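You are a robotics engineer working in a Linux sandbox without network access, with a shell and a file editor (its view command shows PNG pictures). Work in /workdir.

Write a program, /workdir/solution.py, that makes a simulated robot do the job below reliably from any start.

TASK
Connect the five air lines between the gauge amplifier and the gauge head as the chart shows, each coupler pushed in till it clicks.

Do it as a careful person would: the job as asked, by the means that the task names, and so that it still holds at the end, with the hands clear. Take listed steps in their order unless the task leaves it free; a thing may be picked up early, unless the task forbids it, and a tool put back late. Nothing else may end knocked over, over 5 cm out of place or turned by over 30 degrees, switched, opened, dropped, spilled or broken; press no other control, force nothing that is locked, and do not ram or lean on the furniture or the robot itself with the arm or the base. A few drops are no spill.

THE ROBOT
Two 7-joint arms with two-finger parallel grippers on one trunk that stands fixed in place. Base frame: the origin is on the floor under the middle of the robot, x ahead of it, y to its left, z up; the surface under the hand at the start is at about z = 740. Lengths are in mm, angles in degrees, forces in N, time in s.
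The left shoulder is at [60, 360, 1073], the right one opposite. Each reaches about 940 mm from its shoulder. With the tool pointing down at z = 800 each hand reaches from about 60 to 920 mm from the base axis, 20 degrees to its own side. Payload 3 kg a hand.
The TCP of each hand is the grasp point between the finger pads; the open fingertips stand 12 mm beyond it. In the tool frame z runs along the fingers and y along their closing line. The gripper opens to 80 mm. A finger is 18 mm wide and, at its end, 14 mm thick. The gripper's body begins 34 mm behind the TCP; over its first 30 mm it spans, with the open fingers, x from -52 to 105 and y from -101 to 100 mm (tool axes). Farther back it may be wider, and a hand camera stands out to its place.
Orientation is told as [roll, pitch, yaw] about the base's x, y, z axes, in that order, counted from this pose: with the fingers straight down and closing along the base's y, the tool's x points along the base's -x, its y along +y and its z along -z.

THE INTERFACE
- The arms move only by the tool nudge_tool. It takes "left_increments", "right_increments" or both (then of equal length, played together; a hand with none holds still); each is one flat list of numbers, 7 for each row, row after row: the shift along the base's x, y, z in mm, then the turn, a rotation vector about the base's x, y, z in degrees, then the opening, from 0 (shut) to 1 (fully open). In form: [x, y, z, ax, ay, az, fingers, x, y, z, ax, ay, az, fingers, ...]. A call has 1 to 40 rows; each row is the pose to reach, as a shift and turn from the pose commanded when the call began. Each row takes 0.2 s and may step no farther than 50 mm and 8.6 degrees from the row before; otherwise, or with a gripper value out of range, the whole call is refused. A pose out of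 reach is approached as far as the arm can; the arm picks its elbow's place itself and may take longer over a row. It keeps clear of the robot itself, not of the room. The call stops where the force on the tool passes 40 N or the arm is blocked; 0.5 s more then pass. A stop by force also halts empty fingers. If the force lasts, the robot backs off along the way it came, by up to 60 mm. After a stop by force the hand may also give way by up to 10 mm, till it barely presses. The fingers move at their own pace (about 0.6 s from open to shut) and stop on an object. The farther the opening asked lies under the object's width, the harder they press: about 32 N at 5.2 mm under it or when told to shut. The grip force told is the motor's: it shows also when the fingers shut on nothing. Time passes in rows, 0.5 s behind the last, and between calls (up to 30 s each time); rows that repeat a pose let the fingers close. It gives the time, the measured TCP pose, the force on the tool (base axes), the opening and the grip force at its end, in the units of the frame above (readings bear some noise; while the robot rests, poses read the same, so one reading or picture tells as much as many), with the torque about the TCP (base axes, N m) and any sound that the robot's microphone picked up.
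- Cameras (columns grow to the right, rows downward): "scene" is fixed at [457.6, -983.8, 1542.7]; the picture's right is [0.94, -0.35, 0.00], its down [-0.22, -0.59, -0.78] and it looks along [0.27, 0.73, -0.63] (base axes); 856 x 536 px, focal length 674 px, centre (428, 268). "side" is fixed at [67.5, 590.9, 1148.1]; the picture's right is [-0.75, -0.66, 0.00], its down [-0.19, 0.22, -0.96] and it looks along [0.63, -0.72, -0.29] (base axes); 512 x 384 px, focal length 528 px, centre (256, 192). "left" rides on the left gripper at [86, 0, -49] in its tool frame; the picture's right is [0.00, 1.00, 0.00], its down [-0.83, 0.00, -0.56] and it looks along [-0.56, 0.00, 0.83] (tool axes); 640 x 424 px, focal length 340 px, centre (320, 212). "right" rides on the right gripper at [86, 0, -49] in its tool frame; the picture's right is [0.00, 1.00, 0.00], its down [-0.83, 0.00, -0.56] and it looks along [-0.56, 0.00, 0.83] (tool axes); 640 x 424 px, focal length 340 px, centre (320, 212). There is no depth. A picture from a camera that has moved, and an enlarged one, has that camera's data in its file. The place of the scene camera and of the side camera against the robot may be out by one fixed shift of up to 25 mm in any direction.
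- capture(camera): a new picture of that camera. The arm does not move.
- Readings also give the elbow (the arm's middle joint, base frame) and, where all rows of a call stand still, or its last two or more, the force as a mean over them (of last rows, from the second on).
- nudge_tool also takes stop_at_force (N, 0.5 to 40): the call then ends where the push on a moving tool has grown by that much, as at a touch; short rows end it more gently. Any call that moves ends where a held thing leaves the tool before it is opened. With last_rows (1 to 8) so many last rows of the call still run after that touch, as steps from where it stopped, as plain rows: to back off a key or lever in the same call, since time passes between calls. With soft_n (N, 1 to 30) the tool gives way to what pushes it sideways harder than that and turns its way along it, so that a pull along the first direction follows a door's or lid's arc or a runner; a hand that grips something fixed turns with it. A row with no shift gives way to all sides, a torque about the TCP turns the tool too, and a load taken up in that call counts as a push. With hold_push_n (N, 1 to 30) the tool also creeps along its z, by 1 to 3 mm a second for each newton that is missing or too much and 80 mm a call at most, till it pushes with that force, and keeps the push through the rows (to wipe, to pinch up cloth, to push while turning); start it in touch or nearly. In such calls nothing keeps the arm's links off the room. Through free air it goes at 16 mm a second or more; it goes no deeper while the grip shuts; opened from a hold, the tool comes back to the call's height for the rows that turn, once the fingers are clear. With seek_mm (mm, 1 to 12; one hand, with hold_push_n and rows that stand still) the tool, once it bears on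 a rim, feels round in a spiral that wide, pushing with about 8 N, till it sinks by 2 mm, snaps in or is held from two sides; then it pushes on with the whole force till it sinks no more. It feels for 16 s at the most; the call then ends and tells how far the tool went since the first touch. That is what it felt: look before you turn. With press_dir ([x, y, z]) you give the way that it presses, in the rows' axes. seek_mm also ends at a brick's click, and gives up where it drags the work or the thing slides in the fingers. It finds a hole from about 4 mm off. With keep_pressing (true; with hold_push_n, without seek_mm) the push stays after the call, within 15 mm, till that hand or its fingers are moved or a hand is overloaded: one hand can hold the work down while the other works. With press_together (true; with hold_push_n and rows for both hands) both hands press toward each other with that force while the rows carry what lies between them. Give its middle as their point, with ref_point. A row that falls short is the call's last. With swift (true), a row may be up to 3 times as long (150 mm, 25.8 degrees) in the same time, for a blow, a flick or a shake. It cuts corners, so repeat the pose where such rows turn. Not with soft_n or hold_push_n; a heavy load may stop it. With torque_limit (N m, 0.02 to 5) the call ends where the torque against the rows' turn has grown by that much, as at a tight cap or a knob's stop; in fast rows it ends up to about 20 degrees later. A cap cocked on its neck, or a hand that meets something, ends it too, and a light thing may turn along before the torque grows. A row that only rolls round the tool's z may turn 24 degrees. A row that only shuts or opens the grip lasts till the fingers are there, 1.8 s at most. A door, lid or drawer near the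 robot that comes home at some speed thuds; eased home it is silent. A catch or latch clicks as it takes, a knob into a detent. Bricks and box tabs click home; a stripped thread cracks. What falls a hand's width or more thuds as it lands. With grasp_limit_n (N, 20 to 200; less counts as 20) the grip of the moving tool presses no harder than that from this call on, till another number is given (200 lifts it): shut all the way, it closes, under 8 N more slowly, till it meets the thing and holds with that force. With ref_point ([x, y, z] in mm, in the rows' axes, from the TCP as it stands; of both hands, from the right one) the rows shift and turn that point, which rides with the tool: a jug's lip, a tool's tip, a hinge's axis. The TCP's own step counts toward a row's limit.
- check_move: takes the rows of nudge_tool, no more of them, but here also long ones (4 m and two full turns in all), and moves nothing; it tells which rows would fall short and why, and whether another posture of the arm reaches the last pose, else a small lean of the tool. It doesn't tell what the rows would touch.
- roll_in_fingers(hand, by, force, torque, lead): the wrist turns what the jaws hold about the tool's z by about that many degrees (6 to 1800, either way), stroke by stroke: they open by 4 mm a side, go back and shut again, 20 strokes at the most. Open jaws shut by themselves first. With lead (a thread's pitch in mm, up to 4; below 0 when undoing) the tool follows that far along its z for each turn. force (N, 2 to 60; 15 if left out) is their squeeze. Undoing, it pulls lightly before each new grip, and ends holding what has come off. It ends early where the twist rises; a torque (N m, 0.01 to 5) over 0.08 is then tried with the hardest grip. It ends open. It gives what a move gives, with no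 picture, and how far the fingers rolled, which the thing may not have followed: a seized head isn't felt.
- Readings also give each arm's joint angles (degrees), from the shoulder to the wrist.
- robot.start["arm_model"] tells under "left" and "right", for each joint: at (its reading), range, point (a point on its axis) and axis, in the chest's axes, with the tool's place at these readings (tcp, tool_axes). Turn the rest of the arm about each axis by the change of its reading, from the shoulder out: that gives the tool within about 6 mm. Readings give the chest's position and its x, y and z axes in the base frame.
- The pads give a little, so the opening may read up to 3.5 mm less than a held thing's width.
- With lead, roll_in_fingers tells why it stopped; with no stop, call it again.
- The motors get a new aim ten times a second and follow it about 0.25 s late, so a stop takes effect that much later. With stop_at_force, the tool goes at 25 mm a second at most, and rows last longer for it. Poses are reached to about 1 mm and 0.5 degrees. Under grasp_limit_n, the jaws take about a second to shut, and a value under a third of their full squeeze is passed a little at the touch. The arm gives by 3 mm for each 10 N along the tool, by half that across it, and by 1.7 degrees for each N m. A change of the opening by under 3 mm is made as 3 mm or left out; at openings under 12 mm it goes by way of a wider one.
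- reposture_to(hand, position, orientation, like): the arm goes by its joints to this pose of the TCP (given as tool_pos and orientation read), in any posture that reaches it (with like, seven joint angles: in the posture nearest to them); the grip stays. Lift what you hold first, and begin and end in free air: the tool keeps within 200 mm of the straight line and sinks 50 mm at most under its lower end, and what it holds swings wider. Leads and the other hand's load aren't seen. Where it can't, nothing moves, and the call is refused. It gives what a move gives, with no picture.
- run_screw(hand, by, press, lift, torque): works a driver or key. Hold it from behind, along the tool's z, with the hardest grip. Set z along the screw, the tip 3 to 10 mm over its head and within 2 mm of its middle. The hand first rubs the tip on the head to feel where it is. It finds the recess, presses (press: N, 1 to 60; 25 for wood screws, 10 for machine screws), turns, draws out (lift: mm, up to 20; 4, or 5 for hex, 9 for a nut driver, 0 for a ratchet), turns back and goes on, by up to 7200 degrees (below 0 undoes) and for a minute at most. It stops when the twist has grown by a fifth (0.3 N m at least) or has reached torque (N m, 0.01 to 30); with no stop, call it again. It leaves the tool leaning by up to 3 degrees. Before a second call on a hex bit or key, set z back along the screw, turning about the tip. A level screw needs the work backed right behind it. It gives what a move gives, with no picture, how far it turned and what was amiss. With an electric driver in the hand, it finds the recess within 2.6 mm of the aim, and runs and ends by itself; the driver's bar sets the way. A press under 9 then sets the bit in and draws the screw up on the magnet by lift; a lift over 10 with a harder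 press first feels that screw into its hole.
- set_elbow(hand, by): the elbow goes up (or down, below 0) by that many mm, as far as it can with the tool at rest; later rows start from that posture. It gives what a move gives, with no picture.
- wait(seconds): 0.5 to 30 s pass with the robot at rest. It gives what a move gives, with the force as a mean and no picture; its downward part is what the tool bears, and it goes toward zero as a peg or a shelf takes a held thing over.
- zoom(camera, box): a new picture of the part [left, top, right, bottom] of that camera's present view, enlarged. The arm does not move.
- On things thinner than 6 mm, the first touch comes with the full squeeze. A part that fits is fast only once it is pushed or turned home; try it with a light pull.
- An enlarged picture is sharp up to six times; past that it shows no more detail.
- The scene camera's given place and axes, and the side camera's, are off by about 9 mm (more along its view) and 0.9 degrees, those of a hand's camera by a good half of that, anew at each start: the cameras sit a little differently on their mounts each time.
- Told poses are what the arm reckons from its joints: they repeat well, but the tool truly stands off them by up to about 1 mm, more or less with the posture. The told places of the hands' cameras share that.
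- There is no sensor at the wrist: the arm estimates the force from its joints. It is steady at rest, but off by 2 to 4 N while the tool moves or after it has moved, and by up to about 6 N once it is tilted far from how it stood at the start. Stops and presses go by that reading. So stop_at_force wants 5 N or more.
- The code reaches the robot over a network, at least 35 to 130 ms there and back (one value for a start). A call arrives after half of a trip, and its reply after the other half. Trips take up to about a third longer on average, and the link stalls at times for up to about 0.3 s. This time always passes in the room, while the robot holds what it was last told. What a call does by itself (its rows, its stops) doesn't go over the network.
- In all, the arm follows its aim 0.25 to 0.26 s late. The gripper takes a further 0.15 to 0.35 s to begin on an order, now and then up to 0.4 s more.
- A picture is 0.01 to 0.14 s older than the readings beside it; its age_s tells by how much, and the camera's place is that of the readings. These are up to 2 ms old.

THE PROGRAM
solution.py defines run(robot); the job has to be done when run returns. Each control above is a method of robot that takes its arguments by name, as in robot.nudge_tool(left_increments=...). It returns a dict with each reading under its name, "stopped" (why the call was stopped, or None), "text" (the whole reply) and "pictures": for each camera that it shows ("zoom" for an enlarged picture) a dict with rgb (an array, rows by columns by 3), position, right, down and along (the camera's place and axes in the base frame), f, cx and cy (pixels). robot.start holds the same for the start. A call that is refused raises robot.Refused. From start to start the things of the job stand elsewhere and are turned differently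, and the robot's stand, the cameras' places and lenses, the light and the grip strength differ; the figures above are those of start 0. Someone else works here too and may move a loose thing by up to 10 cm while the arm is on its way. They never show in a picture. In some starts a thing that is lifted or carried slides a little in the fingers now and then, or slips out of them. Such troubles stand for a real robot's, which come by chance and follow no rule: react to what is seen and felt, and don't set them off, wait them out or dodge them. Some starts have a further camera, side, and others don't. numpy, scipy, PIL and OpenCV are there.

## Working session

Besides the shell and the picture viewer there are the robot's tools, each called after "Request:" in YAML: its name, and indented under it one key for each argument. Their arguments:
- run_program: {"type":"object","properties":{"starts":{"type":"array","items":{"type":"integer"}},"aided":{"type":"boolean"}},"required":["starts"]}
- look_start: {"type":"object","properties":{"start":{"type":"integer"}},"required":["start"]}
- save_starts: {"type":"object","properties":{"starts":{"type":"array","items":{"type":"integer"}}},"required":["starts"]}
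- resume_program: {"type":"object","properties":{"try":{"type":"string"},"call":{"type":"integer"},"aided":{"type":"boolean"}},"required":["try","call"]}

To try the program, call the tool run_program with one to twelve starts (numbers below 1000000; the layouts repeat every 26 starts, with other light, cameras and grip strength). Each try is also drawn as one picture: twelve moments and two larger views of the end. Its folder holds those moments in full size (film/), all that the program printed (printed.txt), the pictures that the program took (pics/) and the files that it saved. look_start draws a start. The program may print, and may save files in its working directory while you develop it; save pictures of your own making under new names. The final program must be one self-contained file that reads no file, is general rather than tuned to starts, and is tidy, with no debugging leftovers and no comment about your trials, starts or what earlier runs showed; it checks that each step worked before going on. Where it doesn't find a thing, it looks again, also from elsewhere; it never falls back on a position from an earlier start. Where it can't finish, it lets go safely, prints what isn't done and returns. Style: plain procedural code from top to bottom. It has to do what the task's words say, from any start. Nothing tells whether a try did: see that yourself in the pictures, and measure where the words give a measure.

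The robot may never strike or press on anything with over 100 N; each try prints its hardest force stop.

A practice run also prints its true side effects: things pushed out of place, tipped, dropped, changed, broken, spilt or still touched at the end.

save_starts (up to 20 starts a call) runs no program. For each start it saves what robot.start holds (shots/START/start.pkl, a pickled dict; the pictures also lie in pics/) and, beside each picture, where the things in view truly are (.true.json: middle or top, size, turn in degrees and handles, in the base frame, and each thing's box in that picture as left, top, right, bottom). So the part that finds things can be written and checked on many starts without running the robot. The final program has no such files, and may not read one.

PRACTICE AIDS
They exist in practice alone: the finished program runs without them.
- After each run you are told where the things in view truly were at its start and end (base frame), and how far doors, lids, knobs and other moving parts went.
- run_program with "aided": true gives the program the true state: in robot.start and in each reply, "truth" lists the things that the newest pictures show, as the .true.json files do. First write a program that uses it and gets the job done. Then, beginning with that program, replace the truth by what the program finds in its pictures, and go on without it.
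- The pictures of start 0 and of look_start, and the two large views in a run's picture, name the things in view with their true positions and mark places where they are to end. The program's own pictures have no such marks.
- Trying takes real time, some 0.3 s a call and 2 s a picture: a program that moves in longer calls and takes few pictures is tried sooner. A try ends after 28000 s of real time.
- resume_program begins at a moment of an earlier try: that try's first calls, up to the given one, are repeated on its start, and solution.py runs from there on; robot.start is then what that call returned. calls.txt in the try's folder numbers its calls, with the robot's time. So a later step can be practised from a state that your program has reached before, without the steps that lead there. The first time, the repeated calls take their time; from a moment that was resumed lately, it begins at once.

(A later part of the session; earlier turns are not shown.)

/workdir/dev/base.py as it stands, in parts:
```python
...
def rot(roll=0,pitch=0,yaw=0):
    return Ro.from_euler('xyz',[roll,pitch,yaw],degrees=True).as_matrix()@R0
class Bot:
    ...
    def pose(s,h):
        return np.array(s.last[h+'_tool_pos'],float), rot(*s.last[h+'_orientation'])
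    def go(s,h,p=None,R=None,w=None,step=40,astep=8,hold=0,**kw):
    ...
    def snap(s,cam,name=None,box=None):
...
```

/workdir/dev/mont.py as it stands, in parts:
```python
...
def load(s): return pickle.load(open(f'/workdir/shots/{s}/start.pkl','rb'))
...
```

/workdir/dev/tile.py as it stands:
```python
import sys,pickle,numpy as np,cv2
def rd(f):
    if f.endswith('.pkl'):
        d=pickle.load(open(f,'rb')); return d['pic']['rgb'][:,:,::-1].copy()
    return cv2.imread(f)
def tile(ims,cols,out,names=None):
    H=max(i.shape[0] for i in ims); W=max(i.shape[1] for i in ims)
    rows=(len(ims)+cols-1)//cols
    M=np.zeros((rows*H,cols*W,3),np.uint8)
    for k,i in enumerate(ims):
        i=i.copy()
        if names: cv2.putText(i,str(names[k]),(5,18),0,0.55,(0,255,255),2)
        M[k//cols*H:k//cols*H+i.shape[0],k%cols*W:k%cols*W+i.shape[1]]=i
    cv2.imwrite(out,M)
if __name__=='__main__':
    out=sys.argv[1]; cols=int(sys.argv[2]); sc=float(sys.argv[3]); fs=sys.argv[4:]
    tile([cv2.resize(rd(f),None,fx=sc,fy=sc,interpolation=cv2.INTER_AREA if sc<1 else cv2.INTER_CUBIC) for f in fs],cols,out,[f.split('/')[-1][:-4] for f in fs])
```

```bash
cd /workdir; R=runs/004_start3; head -130 $R/printed.txt | cut -c1-220; python3 dev/tile.py dev/v/a.png 3 1 $R/l[1-9].pkl $R/l7s.pkl $R/r3.pkl $R/r5.pkl
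```

```text
left t 3.0 rt 1.3 cmd [694.86 381.   813.5 ] got [694.8, 381.0, 813.8] [0.0, -0.1, 89.2] F [-0.4, -0.3, 0.6] w 32.1 0.1 stop None []
snap left l1 (424, 640, 3) 340.0 rt 0.5
     yellow coupler [695.0, 389.0, 747.0] 179.0 90
     yellow coupler [686.0, -167.0, 747.0] 179.0 90
     gauge amplifier [807.0, 196.0, 820.0] -84.0 0
left t 4.4 rt 0.6 cmd [694.86 381.   753.5 ] got [695.1, 380.8, 753.4] [-0.1, -0.1, 89.0] F [0.8, 0.4, 1.2] w 32.1 0.1 stop None []
snap left l2 (424, 640, 3) 340.0 rt 0.4
     yellow coupler [695.0, 389.0, 747.0] 179.0 90
     yellow coupler [686.0, -167.0, 747.0] 179.0 90
     gauge amplifier [807.0, 196.0, 820.0] -84.0 0
left t 6.5 rt 1.4 cmd [694.86 381.   753.5 ] got [694.9, 380.7, 753.2] [-0.1, -0.1, 89.0] F [0.7, 0.5, 1.2] w 13.8 41.3 stop None []
snap left l3 (424, 640, 3) 340.0 rt 0.5
     yellow coupler [696.0, 389.0, 748.0] 179.0 90
     yellow coupler [686.0, -167.0, 747.0] 179.0 90
     gauge amplifier [807.0, 196.0, 820.0] -84.0 0
left t 7.9 rt 2.0 cmd [694.86 381.   833.5 ] got [694.6, 380.7, 833.2] [0.0, -0.1, 89.0] F [0.2, 0.3, -0.7] w 13.8 40.9 stop None []
snap left l4 (424, 640, 3) 340.0 rt 0.6
     yellow coupler [695.0, 389.0, 828.0] 179.0 90
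     yellow coupler [687.0, -154.0, 747.0] 180.0 90
     gauge amplifier [807.0, 196.0, 820.0] -84.0 0
left t 11.3 rt 6.1 cmd [662.81 179.74 834.  ] got [662.4, 179.5, 833.4] [0.1, 0.2, 6.3] F [0.0, -0.4, 1.2] w 13.8 41.1 stop None []
snap left l5 (424, 640, 3) 340.0 rt 0.6
     yellow coupler [671.0, 181.0, 828.0] 97.0 90
     yellow coupler [677.0, -223.0, 748.0] 169.0 90
     gauge amplifier [807.0, 196.0, 820.0] -84.0 0
snap scene l5s (536, 856, 3) 736.3 rt 0.8
     yellow coupler [671.0, 181.0, 828.0] 97.0 89
     yellow coupler [677.0, -223.0, 748.0] 169.0 90
     gauge amplifier [807.0, 196.0, 820.0] -84.0 0
left t 12.8 rt 3.4 cmd [687.66 182.44 774.  ] got [688.4, 181.7, 774.6] [0.0, 0.1, 6.3] F [0.1, -0.2, 0.7] w 13.8 40.8 stop None []
snap left l6 (424, 640, 3) 340.0 rt 0.5
     yellow coupler [697.0, 183.0, 769.0] 97.0 90
     yellow coupler [675.0, -236.0, 748.0] 161.0 90
     gauge amplifier [807.0, 196.0, 820.0] -84.0 0
left t 14.0 rt 2.6 cmd [696.61 183.41 774.  ] got [696.4, 183.2, 773.4] [0.0, 0.2, 6.4] F [-1.0, -1.2, -0.3] w 13.8 41.5 stop None []
left t 15.1 rt 1.5 cmd [698.6  183.63 774.  ] got [698.5, 183.3, 773.5] [0.0, 0.2, 6.4] F [-0.9, -1.1, -0.6] w 13.8 41.5 stop None []
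left t 16.3 rt 1.8 cmd [700.59 183.84 774.  ] got [700.9, 184.2, 774.0] [0.0, 0.1, 6.4] F [-1.0, 0.1, 0.6] w 13.8 41.1 stop None []
left t 17.4 rt 1.5 cmd [702.58 184.06 774.  ] got [701.7, 184.3, 773.8] [0.1, 0.2, 6.5] F [-3.6, 1.0, 1.2] w 13.8 41.8 stop None []
left t 18.6 rt 1.6 cmd [704.56 184.28 774.  ] got [702.6, 184.3, 773.9] [0.1, 0.3, 6.5] F [-6.8, 0.6, 2.2] w 13.8 41.4 stop None []
left t 19.7 rt 1.6 cmd [706.55 184.49 774.  ] got [705.3, 184.6, 774.0] [0.1, 0.3, 6.5] F [-6.5, 0.9, 2.4] w 13.8 40.8 stop None []
left t 20.9 rt 1.5 cmd [708.54 184.71 774.  ] got [705.8, 184.6, 774.1] [0.1, 0.3, 6.5] F [-9.6, 1.6, 3.3] w 13.8 41.0 stop None []
left t 22.0 rt 1.6 cmd [710.53 184.92 774.  ] got [706.7, 184.6, 774.0] [0.2, 0.4, 6.5] F [-13.7, 1.6, 4.5] w 13.8 41.3 stop None []
left t 23.2 rt 1.5 cmd [711.52 185.03 774.  ] got [707.2, 185.0, 774.0] [0.1, 0.3, 6.3] F [-14.7, 2.0, 4.4] w 13.8 41.0 stop None []
left t 24.3 rt 1.7 cmd [712.52 185.14 774.  ] got [707.4, 185.0, 774.0] [0.1, 0.3, 6.4] F [-17.6, 2.6, 5.5] w 13.8 41.1 stop None []
left t 25.5 rt 2.2 cmd [713.51 185.25 774.  ] got [709.0, 185.1, 773.8] [0.1, 0.3, 6.3] F [-16.3, 2.2, 5.2] w 13.8 40.7 stop None []
left t 26.6 rt 1.7 cmd [714.51 185.36 774.  ] got [709.9, 185.1, 773.9] [0.1, 0.3, 6.4] F [-16.1, 2.5, 5.4] w 13.8 41.4 stop None []
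left t 27.8 rt 2.3 cmd [715.5  185.46 774.  ] got [710.8, 185.3, 773.7] [0.1, 0.3, 6.4] F [-16.0, 2.6, 5.6] w 13.8 40.4 stop None []
   >> heard: snap
left t 28.9 rt 1.8 cmd [716.49 185.57 774.  ] got [711.4, 185.3, 773.9] [0.1, 0.3, 6.4] F [-16.9, 2.6, 5.9] w 13.8 41.1 stop None []
snap left l7 (424, 640, 3) 340.0 rt 0.6
     yellow coupler [720.0, 187.0, 768.0] 97.0 90
     yellow coupler [675.0, -236.0, 748.0] 161.0 90
     gauge amplifier [807.0, 196.0, 820.0] -84.0 0
snap side l7s (384, 512, 3) 472.8 rt 0.4
     yellow coupler [720.0, 187.0, 768.0] 97.0 90
     yellow coupler [675.0, -236.0, 748.0] 161.0 90
     gauge amplifier [807.0, 196.0, 820.0] -84.0 0
left t 30.2 rt 1.1 cmd [712.52 185.14 774.  ] got [711.4, 185.4, 773.8] [0.0, 0.1, 6.3] F [-2.9, 0.8, 1.1] w 13.8 41.4 stop None []
left t 31.3 rt 2.3 cmd [710.53 184.92 774.  ] got [711.4, 185.4, 773.7] [0.0, 0.0, 6.3] F [0.7, 1.2, 0.4] w 13.8 40.9 stop None []
left t 32.5 rt 1.2 cmd [712.52 185.14 774.  ] got [711.4, 185.4, 773.8] [0.0, 0.1, 6.2] F [-3.5, 1.1, 1.7] w 13.8 41.4 stop None []
left t 34.4 rt 1.3 cmd [712.52 185.14 774.  ] got [712.8, 184.6, 773.7] [0.0, 0.1, 6.2] F [-0.6, -0.6, 0.8] w 27.7 0.1 stop None []
snap left l8 (424, 640, 3) 340.0 rt 0.5
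     yellow coupler [720.0, 187.0, 768.0] 97.0 90
     yellow coupler [675.0, -236.0, 748.0] 161.0 90
     gauge amplifier [807.0, 196.0, 820.0] -84.0 0
left t 35.8 rt 0.6 cmd [712.52 185.14 844.  ] got [712.6, 185.4, 843.6] [0.0, 0.1, 6.3] F [0.4, -0.6, -0.5] w 27.7 0.0 stop None []
snap left l9 (424, 640, 3) 340.0 rt 0.4
     yellow coupler [720.0, 187.0, 768.0] 97.0 90
     yellow coupler [675.0, -236.0, 748.0] 161.0 90
     gauge amplifier [807.0, 196.0, 820.0] -84.0 0
left t 37.9 rt 0.9 cmd [ 560.  330. 1000.] got [559.5, 329.7, 999.7] [0.0, -0.1, 0.0] F [0.5, -0.2, -0.3] w 80.0 0.1 stop None []
snap scene l9s (536, 856, 3) 736.3 rt 0.6
     yellow coupler [720.0, 187.0, 768.0] 97.0 90
     yellow coupler [675.0, -236.0, 748.0] 161.0 90
     gauge amplifier [807.0, 196.0, 820.0] -84.0 0
right t 40.9 rt 1.2 cmd [ 686.14 -159.    813.5 ] got [686.3, -159.2, 813.2] [-0.3, 0.0, -91.2] F [-0.4, 0.0, -0.3] w 31.6 0.0 stop None []
snap right r1 (424, 640, 3) 340.0 rt 0.4
     yellow coupler [720.0, 187.0, 768.0] 97.0 90
     yellow coupler [675.0, -236.0, 748.0] 161.0 90
     gauge head [806.0, -82.0, 795.0] -86.0 0
right t 42.5 rt 0.9 cmd [ 686.14 -159.    753.5 ] got [687.1, -158.1, 777.3] [2.8, 0.9, -91.0] F [-8.6, -0.4, 2.7] w 30.6 0.0 stop stopped in row 4 (right hand): the force on the tool passed its limit at 47 N (the readin
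snap right r2 (424, 640, 3) 340.0 rt 0.5
     yellow coupler [720.0, 187.0, 768.0] 97.0 90
     yellow coupler [675.0, -236.0, 748.0] 161.0 90
     gauge head [806.0, -82.0, 795.0] -86.0 0
right t 44.5 rt 1.1 cmd [ 686.14 -159.    753.5 ] got [688.6, -158.2, 777.7] [2.0, 0.6, -91.1] F [-0.3, 0.9, 1.0] w 0.0 31.4 stop None []
   >> stops so far: 1, the hardest at 47 N
snap right r3 (424, 640, 3) 340.0 rt 0.5
     yellow coupler [720.0, 187.0, 768.0] 97.0 90
     yellow coupler [675.0, -236.0, 748.0] 161.0 90
     gauge head [806.0, -82.0, 795.0] -86.0 0
right t 45.9 rt 0.6 cmd [ 686.14 -159.    833.5 ] got [688.6, -158.4, 856.9] [2.0, 0.6, -91.0] F [0.6, 0.6, -0.3] w 0.0 31.8 stop None []
snap right r4 (424, 640, 3) 340.0 rt 0.4
     yellow coupler [720.0, 187.0, 768.0] 97.0 90
     yellow coupler [675.0, -236.0, 748.0] 161.0 90
     gauge head [806.0, -82.0, 795.0] -86.0 0
right t 49.7 rt 1.6 cmd [645.68  -7.2  834.  ] got [648.0, -6.9, 857.5] [1.8, 0.5, 3.9] F [-1.1, 1.0, -0.1] w 0.0 31.4 stop None []
snap right r5 (424, 640, 3) 340.0 rt 0.5
     yellow coupler [720.0, 187.0, 768.0] 97.0 90
     yellow coupler [675.0, -236.0, 748.0] 161.0 90
     gauge head [806.0, -82.0, 795.0] -86.0 0
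snap scene r5s (536, 856, 3) 736.3 rt 0.6
     yellow coupler [720.0, 187.0, 768.0] 97.0 90
     yellow coupler [675.0, -236.0, 748.0] 161.0 90
     gauge head [806.0, -82.0, 795.0] -86.0 0
right t 51.3 rt 0.7 cmd [670.62  -5.42 774.  ] got [673.6, -4.7, 798.0] [1.8, 0.5, 3.8] F [-0.3, 0.8, 0.3] w 0.0 32.0 stop None []
snap right r6 (424, 640, 3) 340.0 rt 0.4
     yellow coupler [720.0, 187.0, 768.0] 97.0 90
     yellow coupler [675.0, -236.0, 748.0] 161.0 90
     gauge head [806.0, -82.0, 795.0] -86.0 0
right t 52.5 rt 0.5 cmd [679.59  -4.77 774.  ] got [681.6, -4.3, 797.5] [1.8, 0.5, 3.8] F [-1.1, 1.0, -1.1] w 0.0 31.8 stop None []
   >> stops so far: 1, the hardest at 47 N
right t 53.6 rt 0.5 cmd [681.59  -4.63 774.  ] got [683.9, -4.3, 797.7] [1.8, 0.5, 3.8] F [-1.0, 0.5, -0.3] w 0.0 31.8 stop None []
   >> stops so far: 1, the hardest at 47 N
right t 54.8 rt 0.5 cmd [683.58  -4.49 774.  ] got [686.2, -4.1, 798.1] [1.9, 0.5, 3.8] F [-0.9, 0.0, 0.3] w 0.0 31.4 stop None []
   >> stops so far: 1, the hardest at 47 N
right t 55.9 rt 0.6 cmd [685.58  -4.34 774.  ] got [688.3, -4.3, 797.7] [1.8, 0.5, 3.8] F [-1.3, 0.7, -0.2] w 0.0 32.4 stop None []
   >> stops so far: 1, the hardest at 47 N
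right t 57.1 rt 0.5 cmd [687.57  -4.2  774.  ] got [689.6, -3.8, 797.7] [1.8, 0.5, 3.8] F [-1.4, -0.5, 0.4] w 0.0 32.7 stop None []
   >> stops so far: 1, the hardest at 47 N
right t 58.2 rt 0.5 cmd [689.57  -4.06 774.  ] got [691.9, -3.6, 797.7] [1.8, 0.5, 3.8] F [-1.5, 0.0, 1.1] w 0.0 32.0 stop None []
   >> stops so far: 1, the hardest at 47 N
right t 59.4 rt 0.5 cmd [691.56  -3.92 774.  ] got [694.2, -3.8, 797.7] [1.8, 0.5, 3.8] F [-1.7, 0.8, 0.5] w 0.0 32.0 stop None []
   >> stops so far: 1, the hardest at 47 N
right t 60.5 rt 0.5 cmd [693.56  -3.77 774.  ] got [696.3, -3.5, 797.4] [1.9, 0.5, 3.8] F [-0.7, 0.3, 0.0] w 0.0 31.8 stop None []
   >> stops so far: 1, the hardest at 47 N
right t 61.7 rt 0.7 cmd [694.55  -3.7  774.  ] got [697.4, -3.4, 798.0] [1.9, 0.5, 3.8] F [0.0, 0.3, -0.3] w 0.0 31.7 stop None []
   >> stops so far: 1, the hardest at 47 N
right t 62.8 rt 0.5 cmd [695.55  -3.63 774.  ] got [698.2, -4.0, 798.0] [1.9, 0.5, 3.8] F [-0.3, 0.5, -0.8] w 0.0 31.4 stop None []
   >> stops so far: 1, the hardest at 47 N
```

View /workdir/dev/v/a.png

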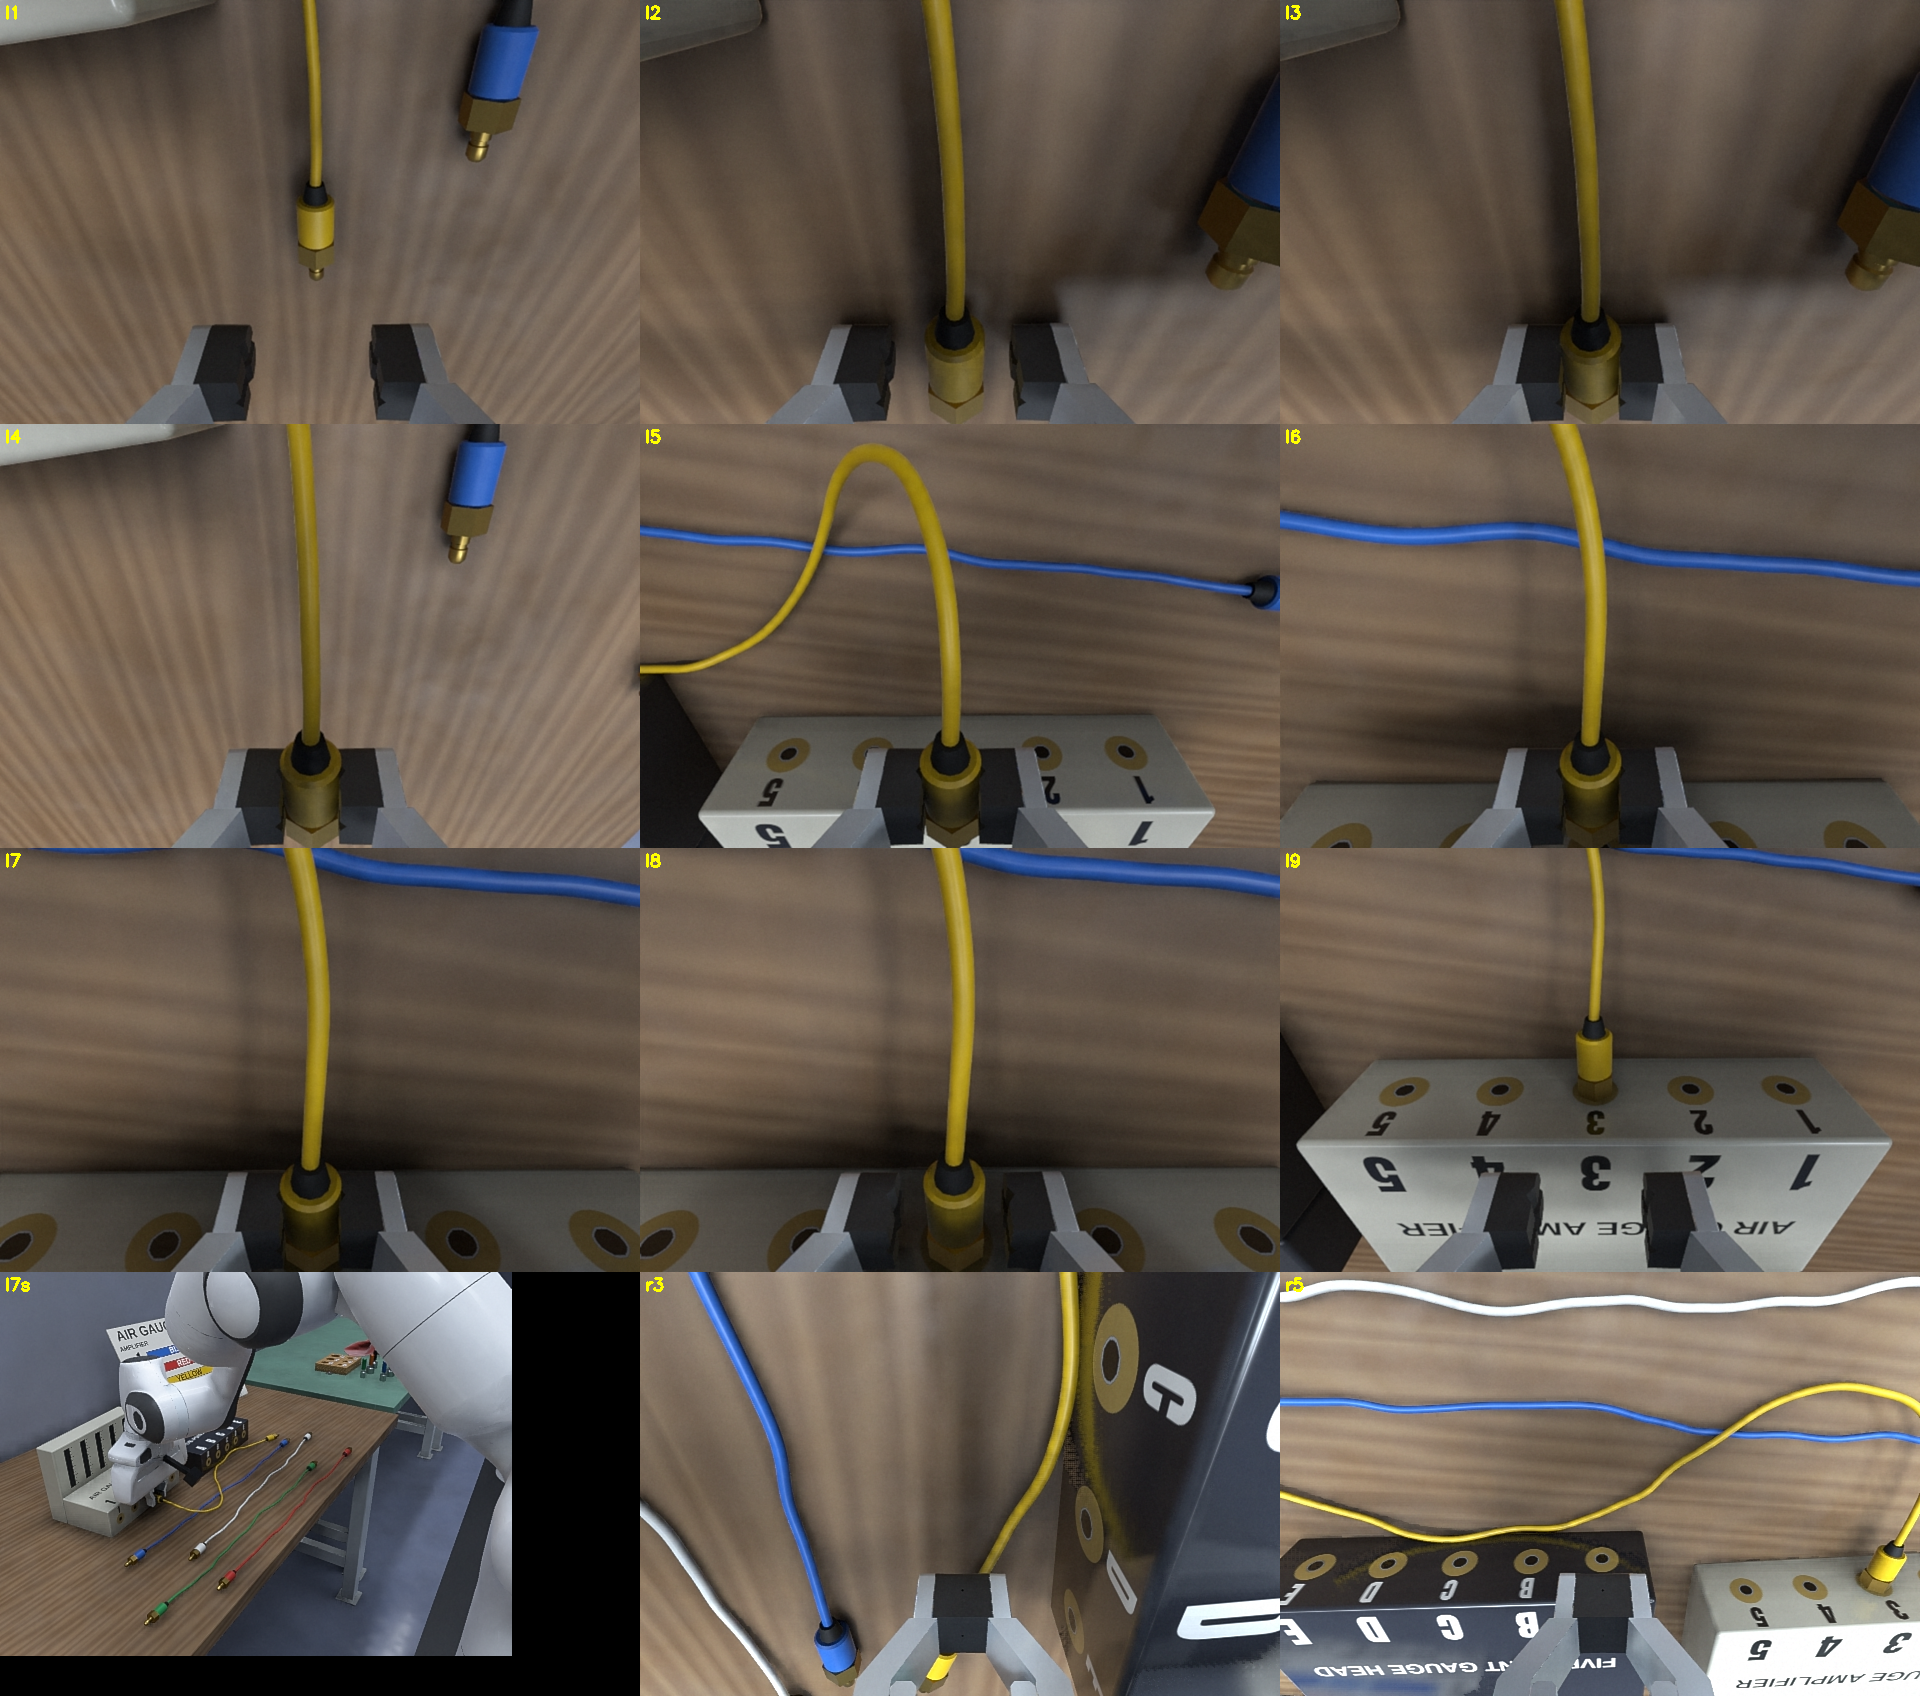

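```bash
cd /workdir; cat > dev/base2.py <<'EOF'
def show(L,names=('gauge','yellow coupler')):
    print('    ',' | '.join(f"{t['name']} {t['centre']} {t['yaw']} {t['tilt']}" for t in L.get('truth',[]) if t['name'].startswith(names)))
def snd(L):
    for l in L['text'].split('\n'):
        if not l.startswith(('left','right','chest','time','stops so')): print('   >>',l)
def dirv(a): return np.array([np.cos(np.radians(a)),np.sin(np.radians(a)),0])
def cap(b,cam,name,names=('gauge','yellow coupler')):
    b.snap(cam,name); show(pickle.load(open(name+'.pkl','rb')),names)
def sync(b,h):
    b.go(h,hold=1); b.cmd[h]=b.pose(h)
def chk(b,h,p,R):
    p0,Ra=b.cmd[h]
    L=b.r.check_move(**{h+'_increments':[float(v) for v in [*(np.array(p)-p0),*Ro.from_matrix(R@Ra.T).as_rotvec(degrees=True),1]]})
    return L
EOF
sed -i "s/print('snap',cam.*/pass/" dev/base.py
cat > dev/e3.py <<'EOF'
def run(robot):
    b=Bot(robot)
    L=chk(b,'left',[775,-123,774],rot(0,-12,11)); print(L)
    L=chk(b,'left',[705,123,774],rot(0,-12,11)); print(L)
    for pit in (0,-12,-16):
        for h,s in (('left',1),('right',-1)):
            for d in (780,800,820,840,860):
                a=np.radians(28); p=[60+d*np.cos(a),s*(360-d*np.sin(a)),774]
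                print(pit,h,d,chk(b,h,p,rot(0,pit,0))['text'][:150].replace('\n',' / '))
    h='right'
    b.go(h,[680,-110,800],rot(0,0,-86),w=26)
    L=b.go(h,[680,-110,756],step=4,stop_at_force=6); snd(L); sync(b,h)
    b.go(h,[680,-110,800],rot(0,0,-86))
    b.go(h,[660,-40,800],rot(0,-12,4))
    b.go(h,[660,-40,756])
    L=b.go(h,[712,-36,756],step=4,stop_at_force=6); snd(L); sync(b,h)
    b.go(h,[660,-40,800],rot(0,0,4))
    b.go(h,[660,-40,756])
    L=b.go(h,[712,-36,756],step=4,stop_at_force=6); snd(L); sync(b,h)
    b.go(h,[660,-40,800],rot(0,0,4))
    # table touch
    b.go(h,[600,-420,780],rot(0,0,-90))
    L=b.go(h,[600,-420,745],step=4,stop_at_force=6); snd(L); sync(b,h)
    b.go(h,[600,-420,780],rot(0,-12,-90))
    L=b.go(h,[600,-420,745],step=4,stop_at_force=6); snd(L); sync(b,h)
    b.go(h,[600,-420,800],rot(0,-25,-90))
    L=b.go(h,[600,-420,745],step=4,stop_at_force=6); snd(L); sync(b,h)
    Rl=Ro.from_euler('y',-17,degrees=True).as_matrix()
    b.go(h,[600,-420,790],Rl@rot(0,0,-90))
    L=b.go(h,[600,-420,745],step=4,stop_at_force=6); snd(L); sync(b,h)
    b.go(h,[600,-420,800],Ro.from_euler('y',-28,degrees=True).as_matrix()@rot(0,0,-90))
    L=b.go(h,[600,-420,745],step=4,stop_at_force=6); snd(L); sync(b,h)
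    R=Rl@rot(0,0,-91); z=R[:,2]
    c=np.array([686,-159,747.5])
    b.go(h,c-70*z,R); cap(b,h,'a1')
    L=b.go(h,c-13.5*z,step=5,stop_at_force=8); snd(L); cap(b,h,'a2')
    b.go(h,c-12*z,w=0,hold=4); cap(b,h,'a3')
    b.go(h,c-12*z+[-30,0,5],step=10); cap(b,h,'a4')
    b.go(h,c-12*z+[-90,0,30],step=10); cap(b,h,'a5'); cap(b,'scene','a6')
EOF
cat dev/base.py dev/base2.py dev/e3.py > solution.py
```

```text
(no output)
```

Request:
run_program:
  starts: [3]
  aided: true

```text
start 3: the program ran to its end; ended at 59 s after 71 calls; force stops 1, the hardest at 40 N; side effects: air yellow b is still touched; picture: runs/005_start3/film.png
truly, at the start (base frame, mm): blue air line middle [633.0, 52.0, 743.0]; blue coupler middle [636.0, 330.0, 747.0], turned 179.0 degrees; blue coupler middle [630.0, -226.0, 747.0], turned 179.0 degrees; red air line middle [468.0, 18.0, 743.0]; red coupler middle [467.0, 296.0, 747.0], turned -180.0 degrees; red coupler middle [468.0, -260.0, 747.0], turned -180.0 degrees; yellow air line middle [691.0, 111.0, 743.0]; yellow coupler middle [695.0, 389.0, 747.0], turned 179.0 degrees; yellow coupler middle [686.0, -167.0, 747.0], turned 179.0 degrees; green air line middle [515.0, 133.0, 743.0]; green coupler middle [518.0, 412.0, 747.0], turned 180.0 degrees; green coupler middle [514.0, -145.0, 747.0], turned 180.0 degrees; white air line middle [574.0, -16.0, 743.0]; white coupler middle [553.0, 261.0, 747.0], turned -176.0 degrees; white coupler middle [594.0, -294.0, 747.0], turned -176.0 degrees; gauge head middle [806.0, -82.0, 795.0], turned -86.0 degrees
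truly, at the end (base frame, mm): blue air line middle [633.0, 52.0, 743.0]; blue coupler middle [636.0, 330.0, 747.0], turned 179.0 degrees; blue coupler middle [630.0, -226.0, 747.0], turned 179.0 degrees; red air line middle [468.0, 18.0, 743.0]; red coupler middle [467.0, 296.0, 747.0], turned -180.0 degrees; red coupler middle [468.0, -260.0, 747.0], turned -180.0 degrees; yellow air line middle [654.0, 106.0, 749.0]; yellow coupler middle [695.0, 379.0, 748.0], turned 178.0 degrees; yellow coupler middle [596.0, -163.0, 776.0], turned 178.0 degrees; green air line middle [515.0, 133.0, 743.0]; green coupler middle [518.0, 412.0, 747.0], turned 180.0 degrees; green coupler middle [514.0, -145.0, 747.0], turned 180.0 degrees; white air line middle [574.0, -16.0, 743.0]; white coupler middle [553.0, 261.0, 747.0], turned -176.0 degrees; white coupler middle [594.0, -294.0, 747.0], turned -176.0 degrees; gauge head middle [806.0, -82.0, 795.0], turned -86.0 degrees
as asked; the commanded pose now lies on the row's line, as far along as the tool got
right t 44.6 rt 0.5 cmd [ 600. -420.  745.] got [600.9, -420.0, 760.0] [17.2, -0.2, -89.7] F [-1.3, 0.6, 1.0] w 25.6 0.1 stop None []
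right t 45.5 rt 0.5 cmd [ 600. -420.  800.] got [599.7, -420.9, 800.2] [28.1, 0.2, -90.3] F [0.0, 0.8, 0.4] w 25.6 0.1 stop None []
right t 48.3 rt 1.7 cmd [ 600. -420.  745.] got [599.5, -420.7, 764.1] [28.0, 0.3, -90.3] F [-0.1, 0.8, 2.6] w 25.6 0.1 stop stopped in row 11 (right hand): the force on the tool changed by as much as was asked; the commanded pose now lies on the row's line, as far along as the tool got []
   >> stopped in row 11 (right hand): the force on the tool changed by as much as was asked; the commanded pose now lies on the row's line, as far along as the tool got
right t 49.2 rt 0.5 cmd [ 600. -420.  745.] got [599.5, -420.7, 764.1] [28.0, 0.3, -90.3] F [0.6, 0.6, 1.6] w 25.6 0.0 stop None []
right t 51.2 rt 1.0 cmd [ 665.53 -159.    814.44] got [665.9, -159.5, 814.2] [16.9, 0.0, -91.1] F [-0.8, 0.7, 0.5] w 25.6 0.1 stop None []
     yellow coupler [695.0, 389.0, 747.0] 179.0 90 | yellow coupler [688.0, -163.0, 748.0] 165.0 90 | gauge head [806.0, -82.0, 795.0] -86.0 0
right t 54.2 rt 1.5 cmd [ 682.05 -159.    760.41] got [682.3, -159.0, 760.3] [17.0, 0.2, -90.9] F [-1.4, 1.1, 1.2] w 25.6 0.0 stop None []
     yellow coupler [695.0, 389.0, 747.0] 179.0 90 | yellow coupler [688.0, -163.0, 748.0] 165.0 90 | gauge head [806.0, -82.0, 795.0] -86.0 0
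right t 55.8 rt 1.5 cmd [ 682.49 -159.    758.98] got [682.8, -159.2, 760.4] [17.2, 0.2, -91.0] F [-0.5, 0.8, 3.4] w 13.9 41.0 stop None []
     yellow coupler [695.0, 389.0, 747.0] 179.0 90 | yellow coupler [687.0, -163.0, 748.0] 178.0 92 | gauge head [806.0, -82.0, 795.0] -86.0 0
right t 57.2 rt 3.0 cmd [ 652.49 -159.    763.98] got [652.2, -158.3, 763.7] [17.0, 0.2, -90.9] F [-0.5, 1.2, 0.3] w 13.9 40.6 stop None []
     yellow coupler [695.0, 389.0, 747.0] 179.0 90 | yellow coupler [656.0, -163.0, 751.0] 178.0 92 | gauge head [806.0, -82.0, 795.0] -86.0 0
right t 59.2 rt 5.2 cmd [ 592.49 -159.    788.98] got [592.5, -158.8, 788.7] [17.0, 0.2, -91.0] F [0.9, 0.9, -0.4] w 13.9 40.8 stop None []
     yellow coupler [695.0, 379.0, 748.0] 178.0 90 | yellow coupler [596.0, -163.0, 776.0] 178.0 92 | gauge head [806.0, -82.0, 795.0] -86.0 0
     yellow coupler [695.0, 379.0, 748.0] 178.0 90 | yellow coupler [596.0, -163.0, 776.0] 178.0 92 | gauge head [806.0, -82.0, 795.0] -86.0 0
```

```bash
cd /workdir; R=runs/005_start3; head -2 $R/printed.txt | cut -c1-900; sed -n 3,32p $R/printed.txt | cut -c1-130 | awk 'NR%5==2||NR%5==3||NR%5==4||NR%5==0' ; sed -n 33,66p $R/printed.txt | grep -v '>>' | grep stopped | cut -c1-230; python3 dev/tile.py dev/v/a.png 3 0.7 $R/a[1-6].pkl
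```

```text
{'stopped': None, 'text': 'left hand would fall short: row 1 (row 1: the arm is stretched; short by 44.0 mm and 1.0 degrees; no clear posture reaches the last pose from here)', 'left hand would fall short': 'row 1 (row 1: the arm is stretched; short by 44.0 mm and 1.0 degrees; no clear posture reaches the last pose from here)', 'truth': [{'name': 'blue air line', 'centre': [633.0, 52.0, 743.0], 'corners': [[636.0, 307.0, 747.0], [630.0, -203.0, 747.0], [630.0, -203.0, 747.0], [636.0, 307.0, 747.0]], 'top_z': 747.0}, {'name': 'blue coupler', 'centre': [636.0, 330.0, 747.0], 'size': [17.0, 15.0, 50.0], 'yaw': 179.0, 'tilt': 90, 'foot_top_z': [740.0, 755.0]}, {'name': 'blue coupler', 'centre': [630.0, -226.0, 747.0], 'size': [17.0, 15.0, 50.0], 'yaw': 179.0, 'tilt': 90, 'foot_top_z': [740.0, 755.0]}, {'name': 'red air line', 'centre': [468.0, 18.0, 743.0], 'corners': [[467.0, 273.0, 747.0],
{'stopped': None, 'text': 'every row is in reach', 'every row is in reach': '', 'truth': [{'name': 'blue air line', 'centre': [633.0, 52.0, 743.0], 'corners': [[636.0, 307.0, 747.0], [630.0, -203.0, 747.0], [630.0, -203.0, 747.0], [636.0, 307.0, 747.0]], 'top_z': 747.0}, {'name': 'blue coupler', 'centre': [636.0, 330.0, 747.0], 'size': [17.0, 15.0, 50.0], 'yaw': 179.0, 'tilt': 90, 'foot_top_z': [740.0, 755.0]}, {'name': 'blue coupler', 'centre': [630.0, -226.0, 747.0], 'size': [17.0, 15.0, 50.0], 'yaw': 179.0, 'tilt': 90, 'foot_top_z': [740.0, 755.0]}, {'name': 'red air line', 'centre': [468.0, 18.0, 743.0], 'corners': [[467.0, 273.0, 747.0], [468.0, -237.0, 747.0], [468.0, -237.0, 747.0], [467.0, 273.0, 747.0]], 'top_z': 747.0}, {'name': 'red coupler', 'centre': [467.0, 296.0, 747.0], 'size': [17.0, 15.0, 50.0], 'yaw': -180.0, 'tilt': 90, 'foot_top_z': [740.0, 755.0]}, {'name':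 'red cou
0 left 800 every row is in reach
0 left 820 left hand would fall short: row 1 (row 1: the arm is stretched; short by 23.0 mm and 0.0 degrees; no clear posture reac
0 left 840 left hand would fall short: row 1 (row 1: the arm is stretched; short by 47.0 mm and 0.0 degrees; no clear posture reac
0 left 860 left hand would fall short: row 1 (row 1: the arm is stretched; short by 73.0 mm and 0.0 degrees; no clear posture reac
0 right 800 every row is in reach
0 right 820 right hand would fall short: row 1 (row 1: the arm is stretched; short by 24.0 mm and 0.0 degrees; no clear posture re
0 right 840 right hand would fall short: row 1 (row 1: the arm is stretched; short by 50.0 mm and 0.0 degrees; no clear posture re
0 right 860 right hand would fall short: row 1 (row 1: the arm is stretched; short by 75.0 mm and 0.0 degrees; no clear posture re
-12 left 800 every row is in reach
-12 left 820 every row is in reach
-12 left 840 left hand would fall short: row 1 (row 1: the arm is stretched; short by 7.0 mm and 0.0 degrees; no clear posture rea
-12 left 860 left hand would fall short: row 1 (row 1: the arm is stretched; short by 32.0 mm and 1.0 degrees; no clear posture re
-12 right 800 every row is in reach
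-12 right 820 every row is in reach
-12 right 840 right hand would fall short: row 1 (row 1: the arm is stretched; short by 6.0 mm and 0.0 degrees; no clear posture r
-12 right 860 right hand would fall short: row 1 (row 1: the arm is stretched; short by 34.0 mm and 1.0 degrees; no clear posture 
-16 left 800 every row is in reach
-16 left 820 every row is in reach
-16 left 840 every row is in reach
-16 left 860 left hand would fall short: row 1 (row 1: the arm is stretched; short by 20.0 mm and 1.0 degrees; no clear posture re
-16 right 800 every row is in reach
-16 right 820 every row is in reach
-16 right 840 every row is in reach
-16 right 860 right hand would fall short: row 1 (row 1: the arm is stretched; short by 20.0 mm and 1.0 degrees; no clear posture 
right t 6.8 rt 1.4 cmd [ 680. -110.  756.] got [679.7, -109.6, 765.9] [0.1, 0.0, -86.0] F [-0.9, 0.6, 1.2] w 25.6 0.1 stop stopped in row 10 (right hand): the force on the tool passed its limit at 40 N (the readings are from after
right t 16.0 rt 5.4 cmd [712. -36. 756.] got [706.1, -35.7, 756.9] [-0.1, -12.2, 4.0] F [-0.8, -0.5, 0.7] w 25.7 0.2 stop stopped in row 14 (right hand): the force on the tool changed by as much as was asked; the commanded pose no
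right t 22.0 rt 4.1 cmd [712. -36. 756.] got [699.2, -37.9, 755.4] [0.0, 0.0, 3.9] F [-1.3, 0.6, 0.4] w 25.6 0.1 stop stopped in row 12 (right hand): the force on the tool changed by as much as was asked; the commanded pose now li
right t 29.4 rt 1.2 cmd [ 600. -420.  745.] got [599.9, -419.4, 752.5] [0.0, 0.0, -90.0] F [0.5, 0.8, 0.3] w 25.7 0.1 stop stopped in row 9 (right hand): the force on the tool changed by as much as was asked; the commanded pose no
right t 33.6 rt 1.2 cmd [ 600. -420.  745.] got [600.2, -420.2, 754.0] [0.1, -11.8, -90.0] F [-0.1, 0.5, -0.1] w 25.6 0.1 stop stopped in row 9 (right hand): the force on the tool changed by as much as was asked; the commanded pos
right t 38.8 rt 1.7 cmd [ 600. -420.  745.] got [598.9, -419.5, 754.6] [-0.3, -25.1, -90.0] F [0.3, -0.3, -0.7] w 25.6 0.1 stop stopped in row 13 (right hand): the force on the tool changed by as much as was asked; the commanded p
right t 43.6 rt 1.4 cmd [ 600. -420.  745.] got [600.9, -420.1, 760.0] [17.1, -0.2, -89.8] F [-1.2, 0.5, 1.1] w 25.6 0.1 stop stopped in row 10 (right hand): the force on the tool changed by as much as was asked; the commanded pos
right t 48.3 rt 1.7 cmd [ 600. -420.  745.] got [599.5, -420.7, 764.1] [28.0, 0.3, -90.3] F [-0.1, 0.8, 2.6] w 25.6 0.1 stop stopped in row 11 (right hand): the force on the tool changed by as much as was asked; the commanded pose
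```

View /workdir/dev/v/a.png

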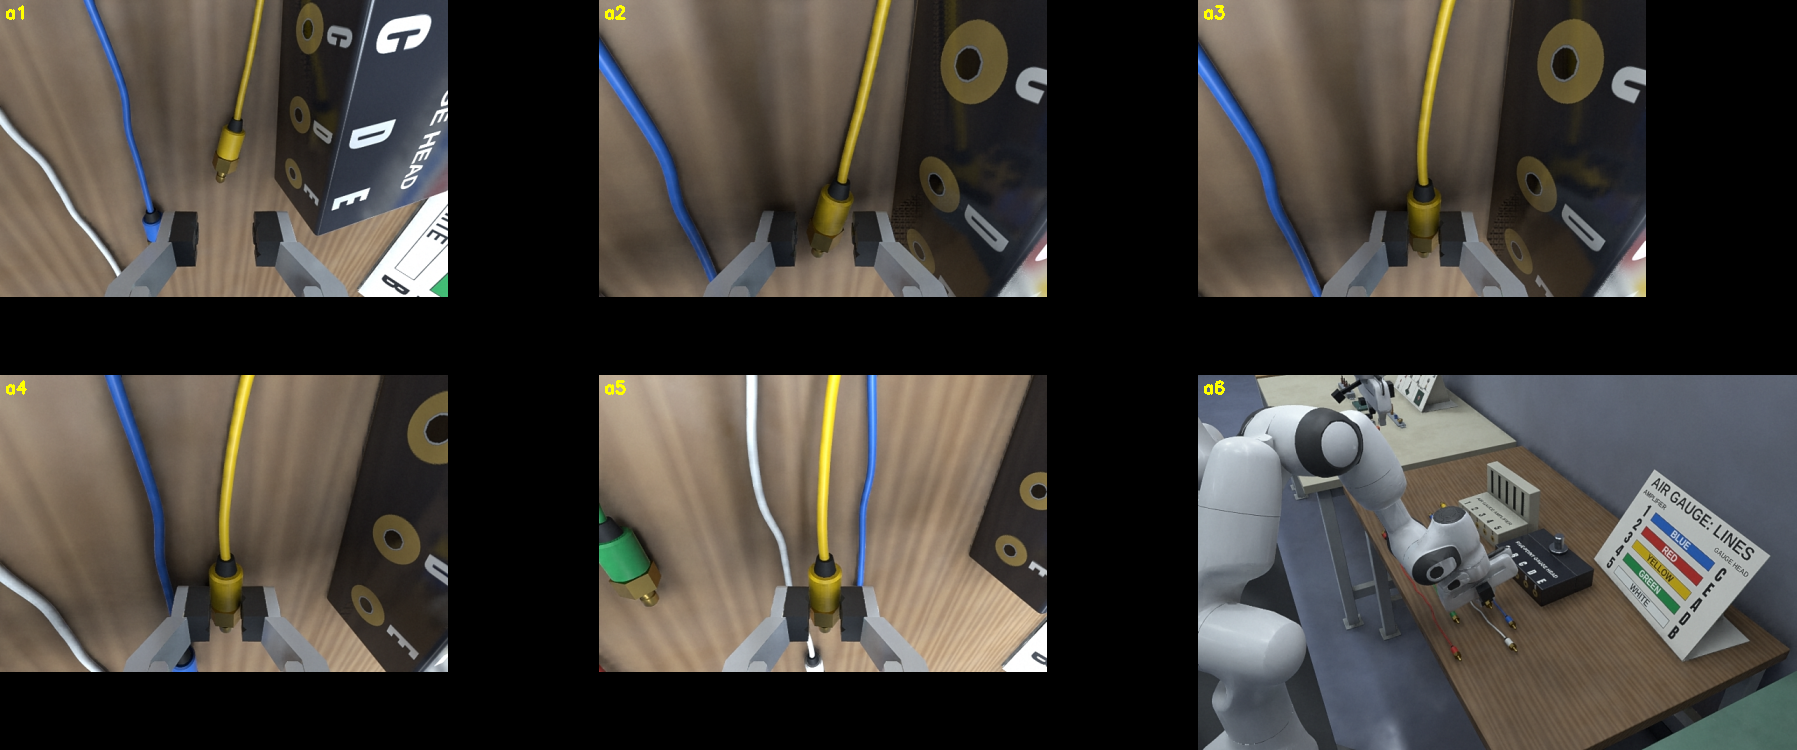

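```bash
cd /workdir; cat > dev/e4.py <<'EOF'
def run(robot):
    b=Bot(robot)
    t=max([t for t in robot.start['truth'] if t['name']=='yellow coupler'],key=lambda t:t['centre'][0])
    c=np.array(t['centre'],float); h='left' if c[1]>0 else 'right'
    a=(t['yaw']+(-90 if h=='left' else 90)+180)%360-180
    g=c-8*dirv(a); g[2]=754.5
    b.go(h,g+[0,0,160],rot(0,-8,a),w=30); cap(b,h,'a0')
    b.go(h,g+[0,0,40]);b.go(h,g,step=8)
    b.go(h,g,w=0,hold=4)
    b.go(h,g+[0,0,12],step=8)
    for k in range(1,12):
        L=b.go(h,g+[-20*k,0,12],step=7,hold=1); snd(L); show(L)
        if L['stopped'] or np.linalg.norm(L[h+'_contact_force'])>32: break
        if k in (3,7): cap(b,h,'a%d'%k)
    cap(b,h,'a8'); cap(b,'scene','a9')
EOF
cat dev/base.py dev/base2.py dev/e4.py > solution.py
```

```text
(no output)
```

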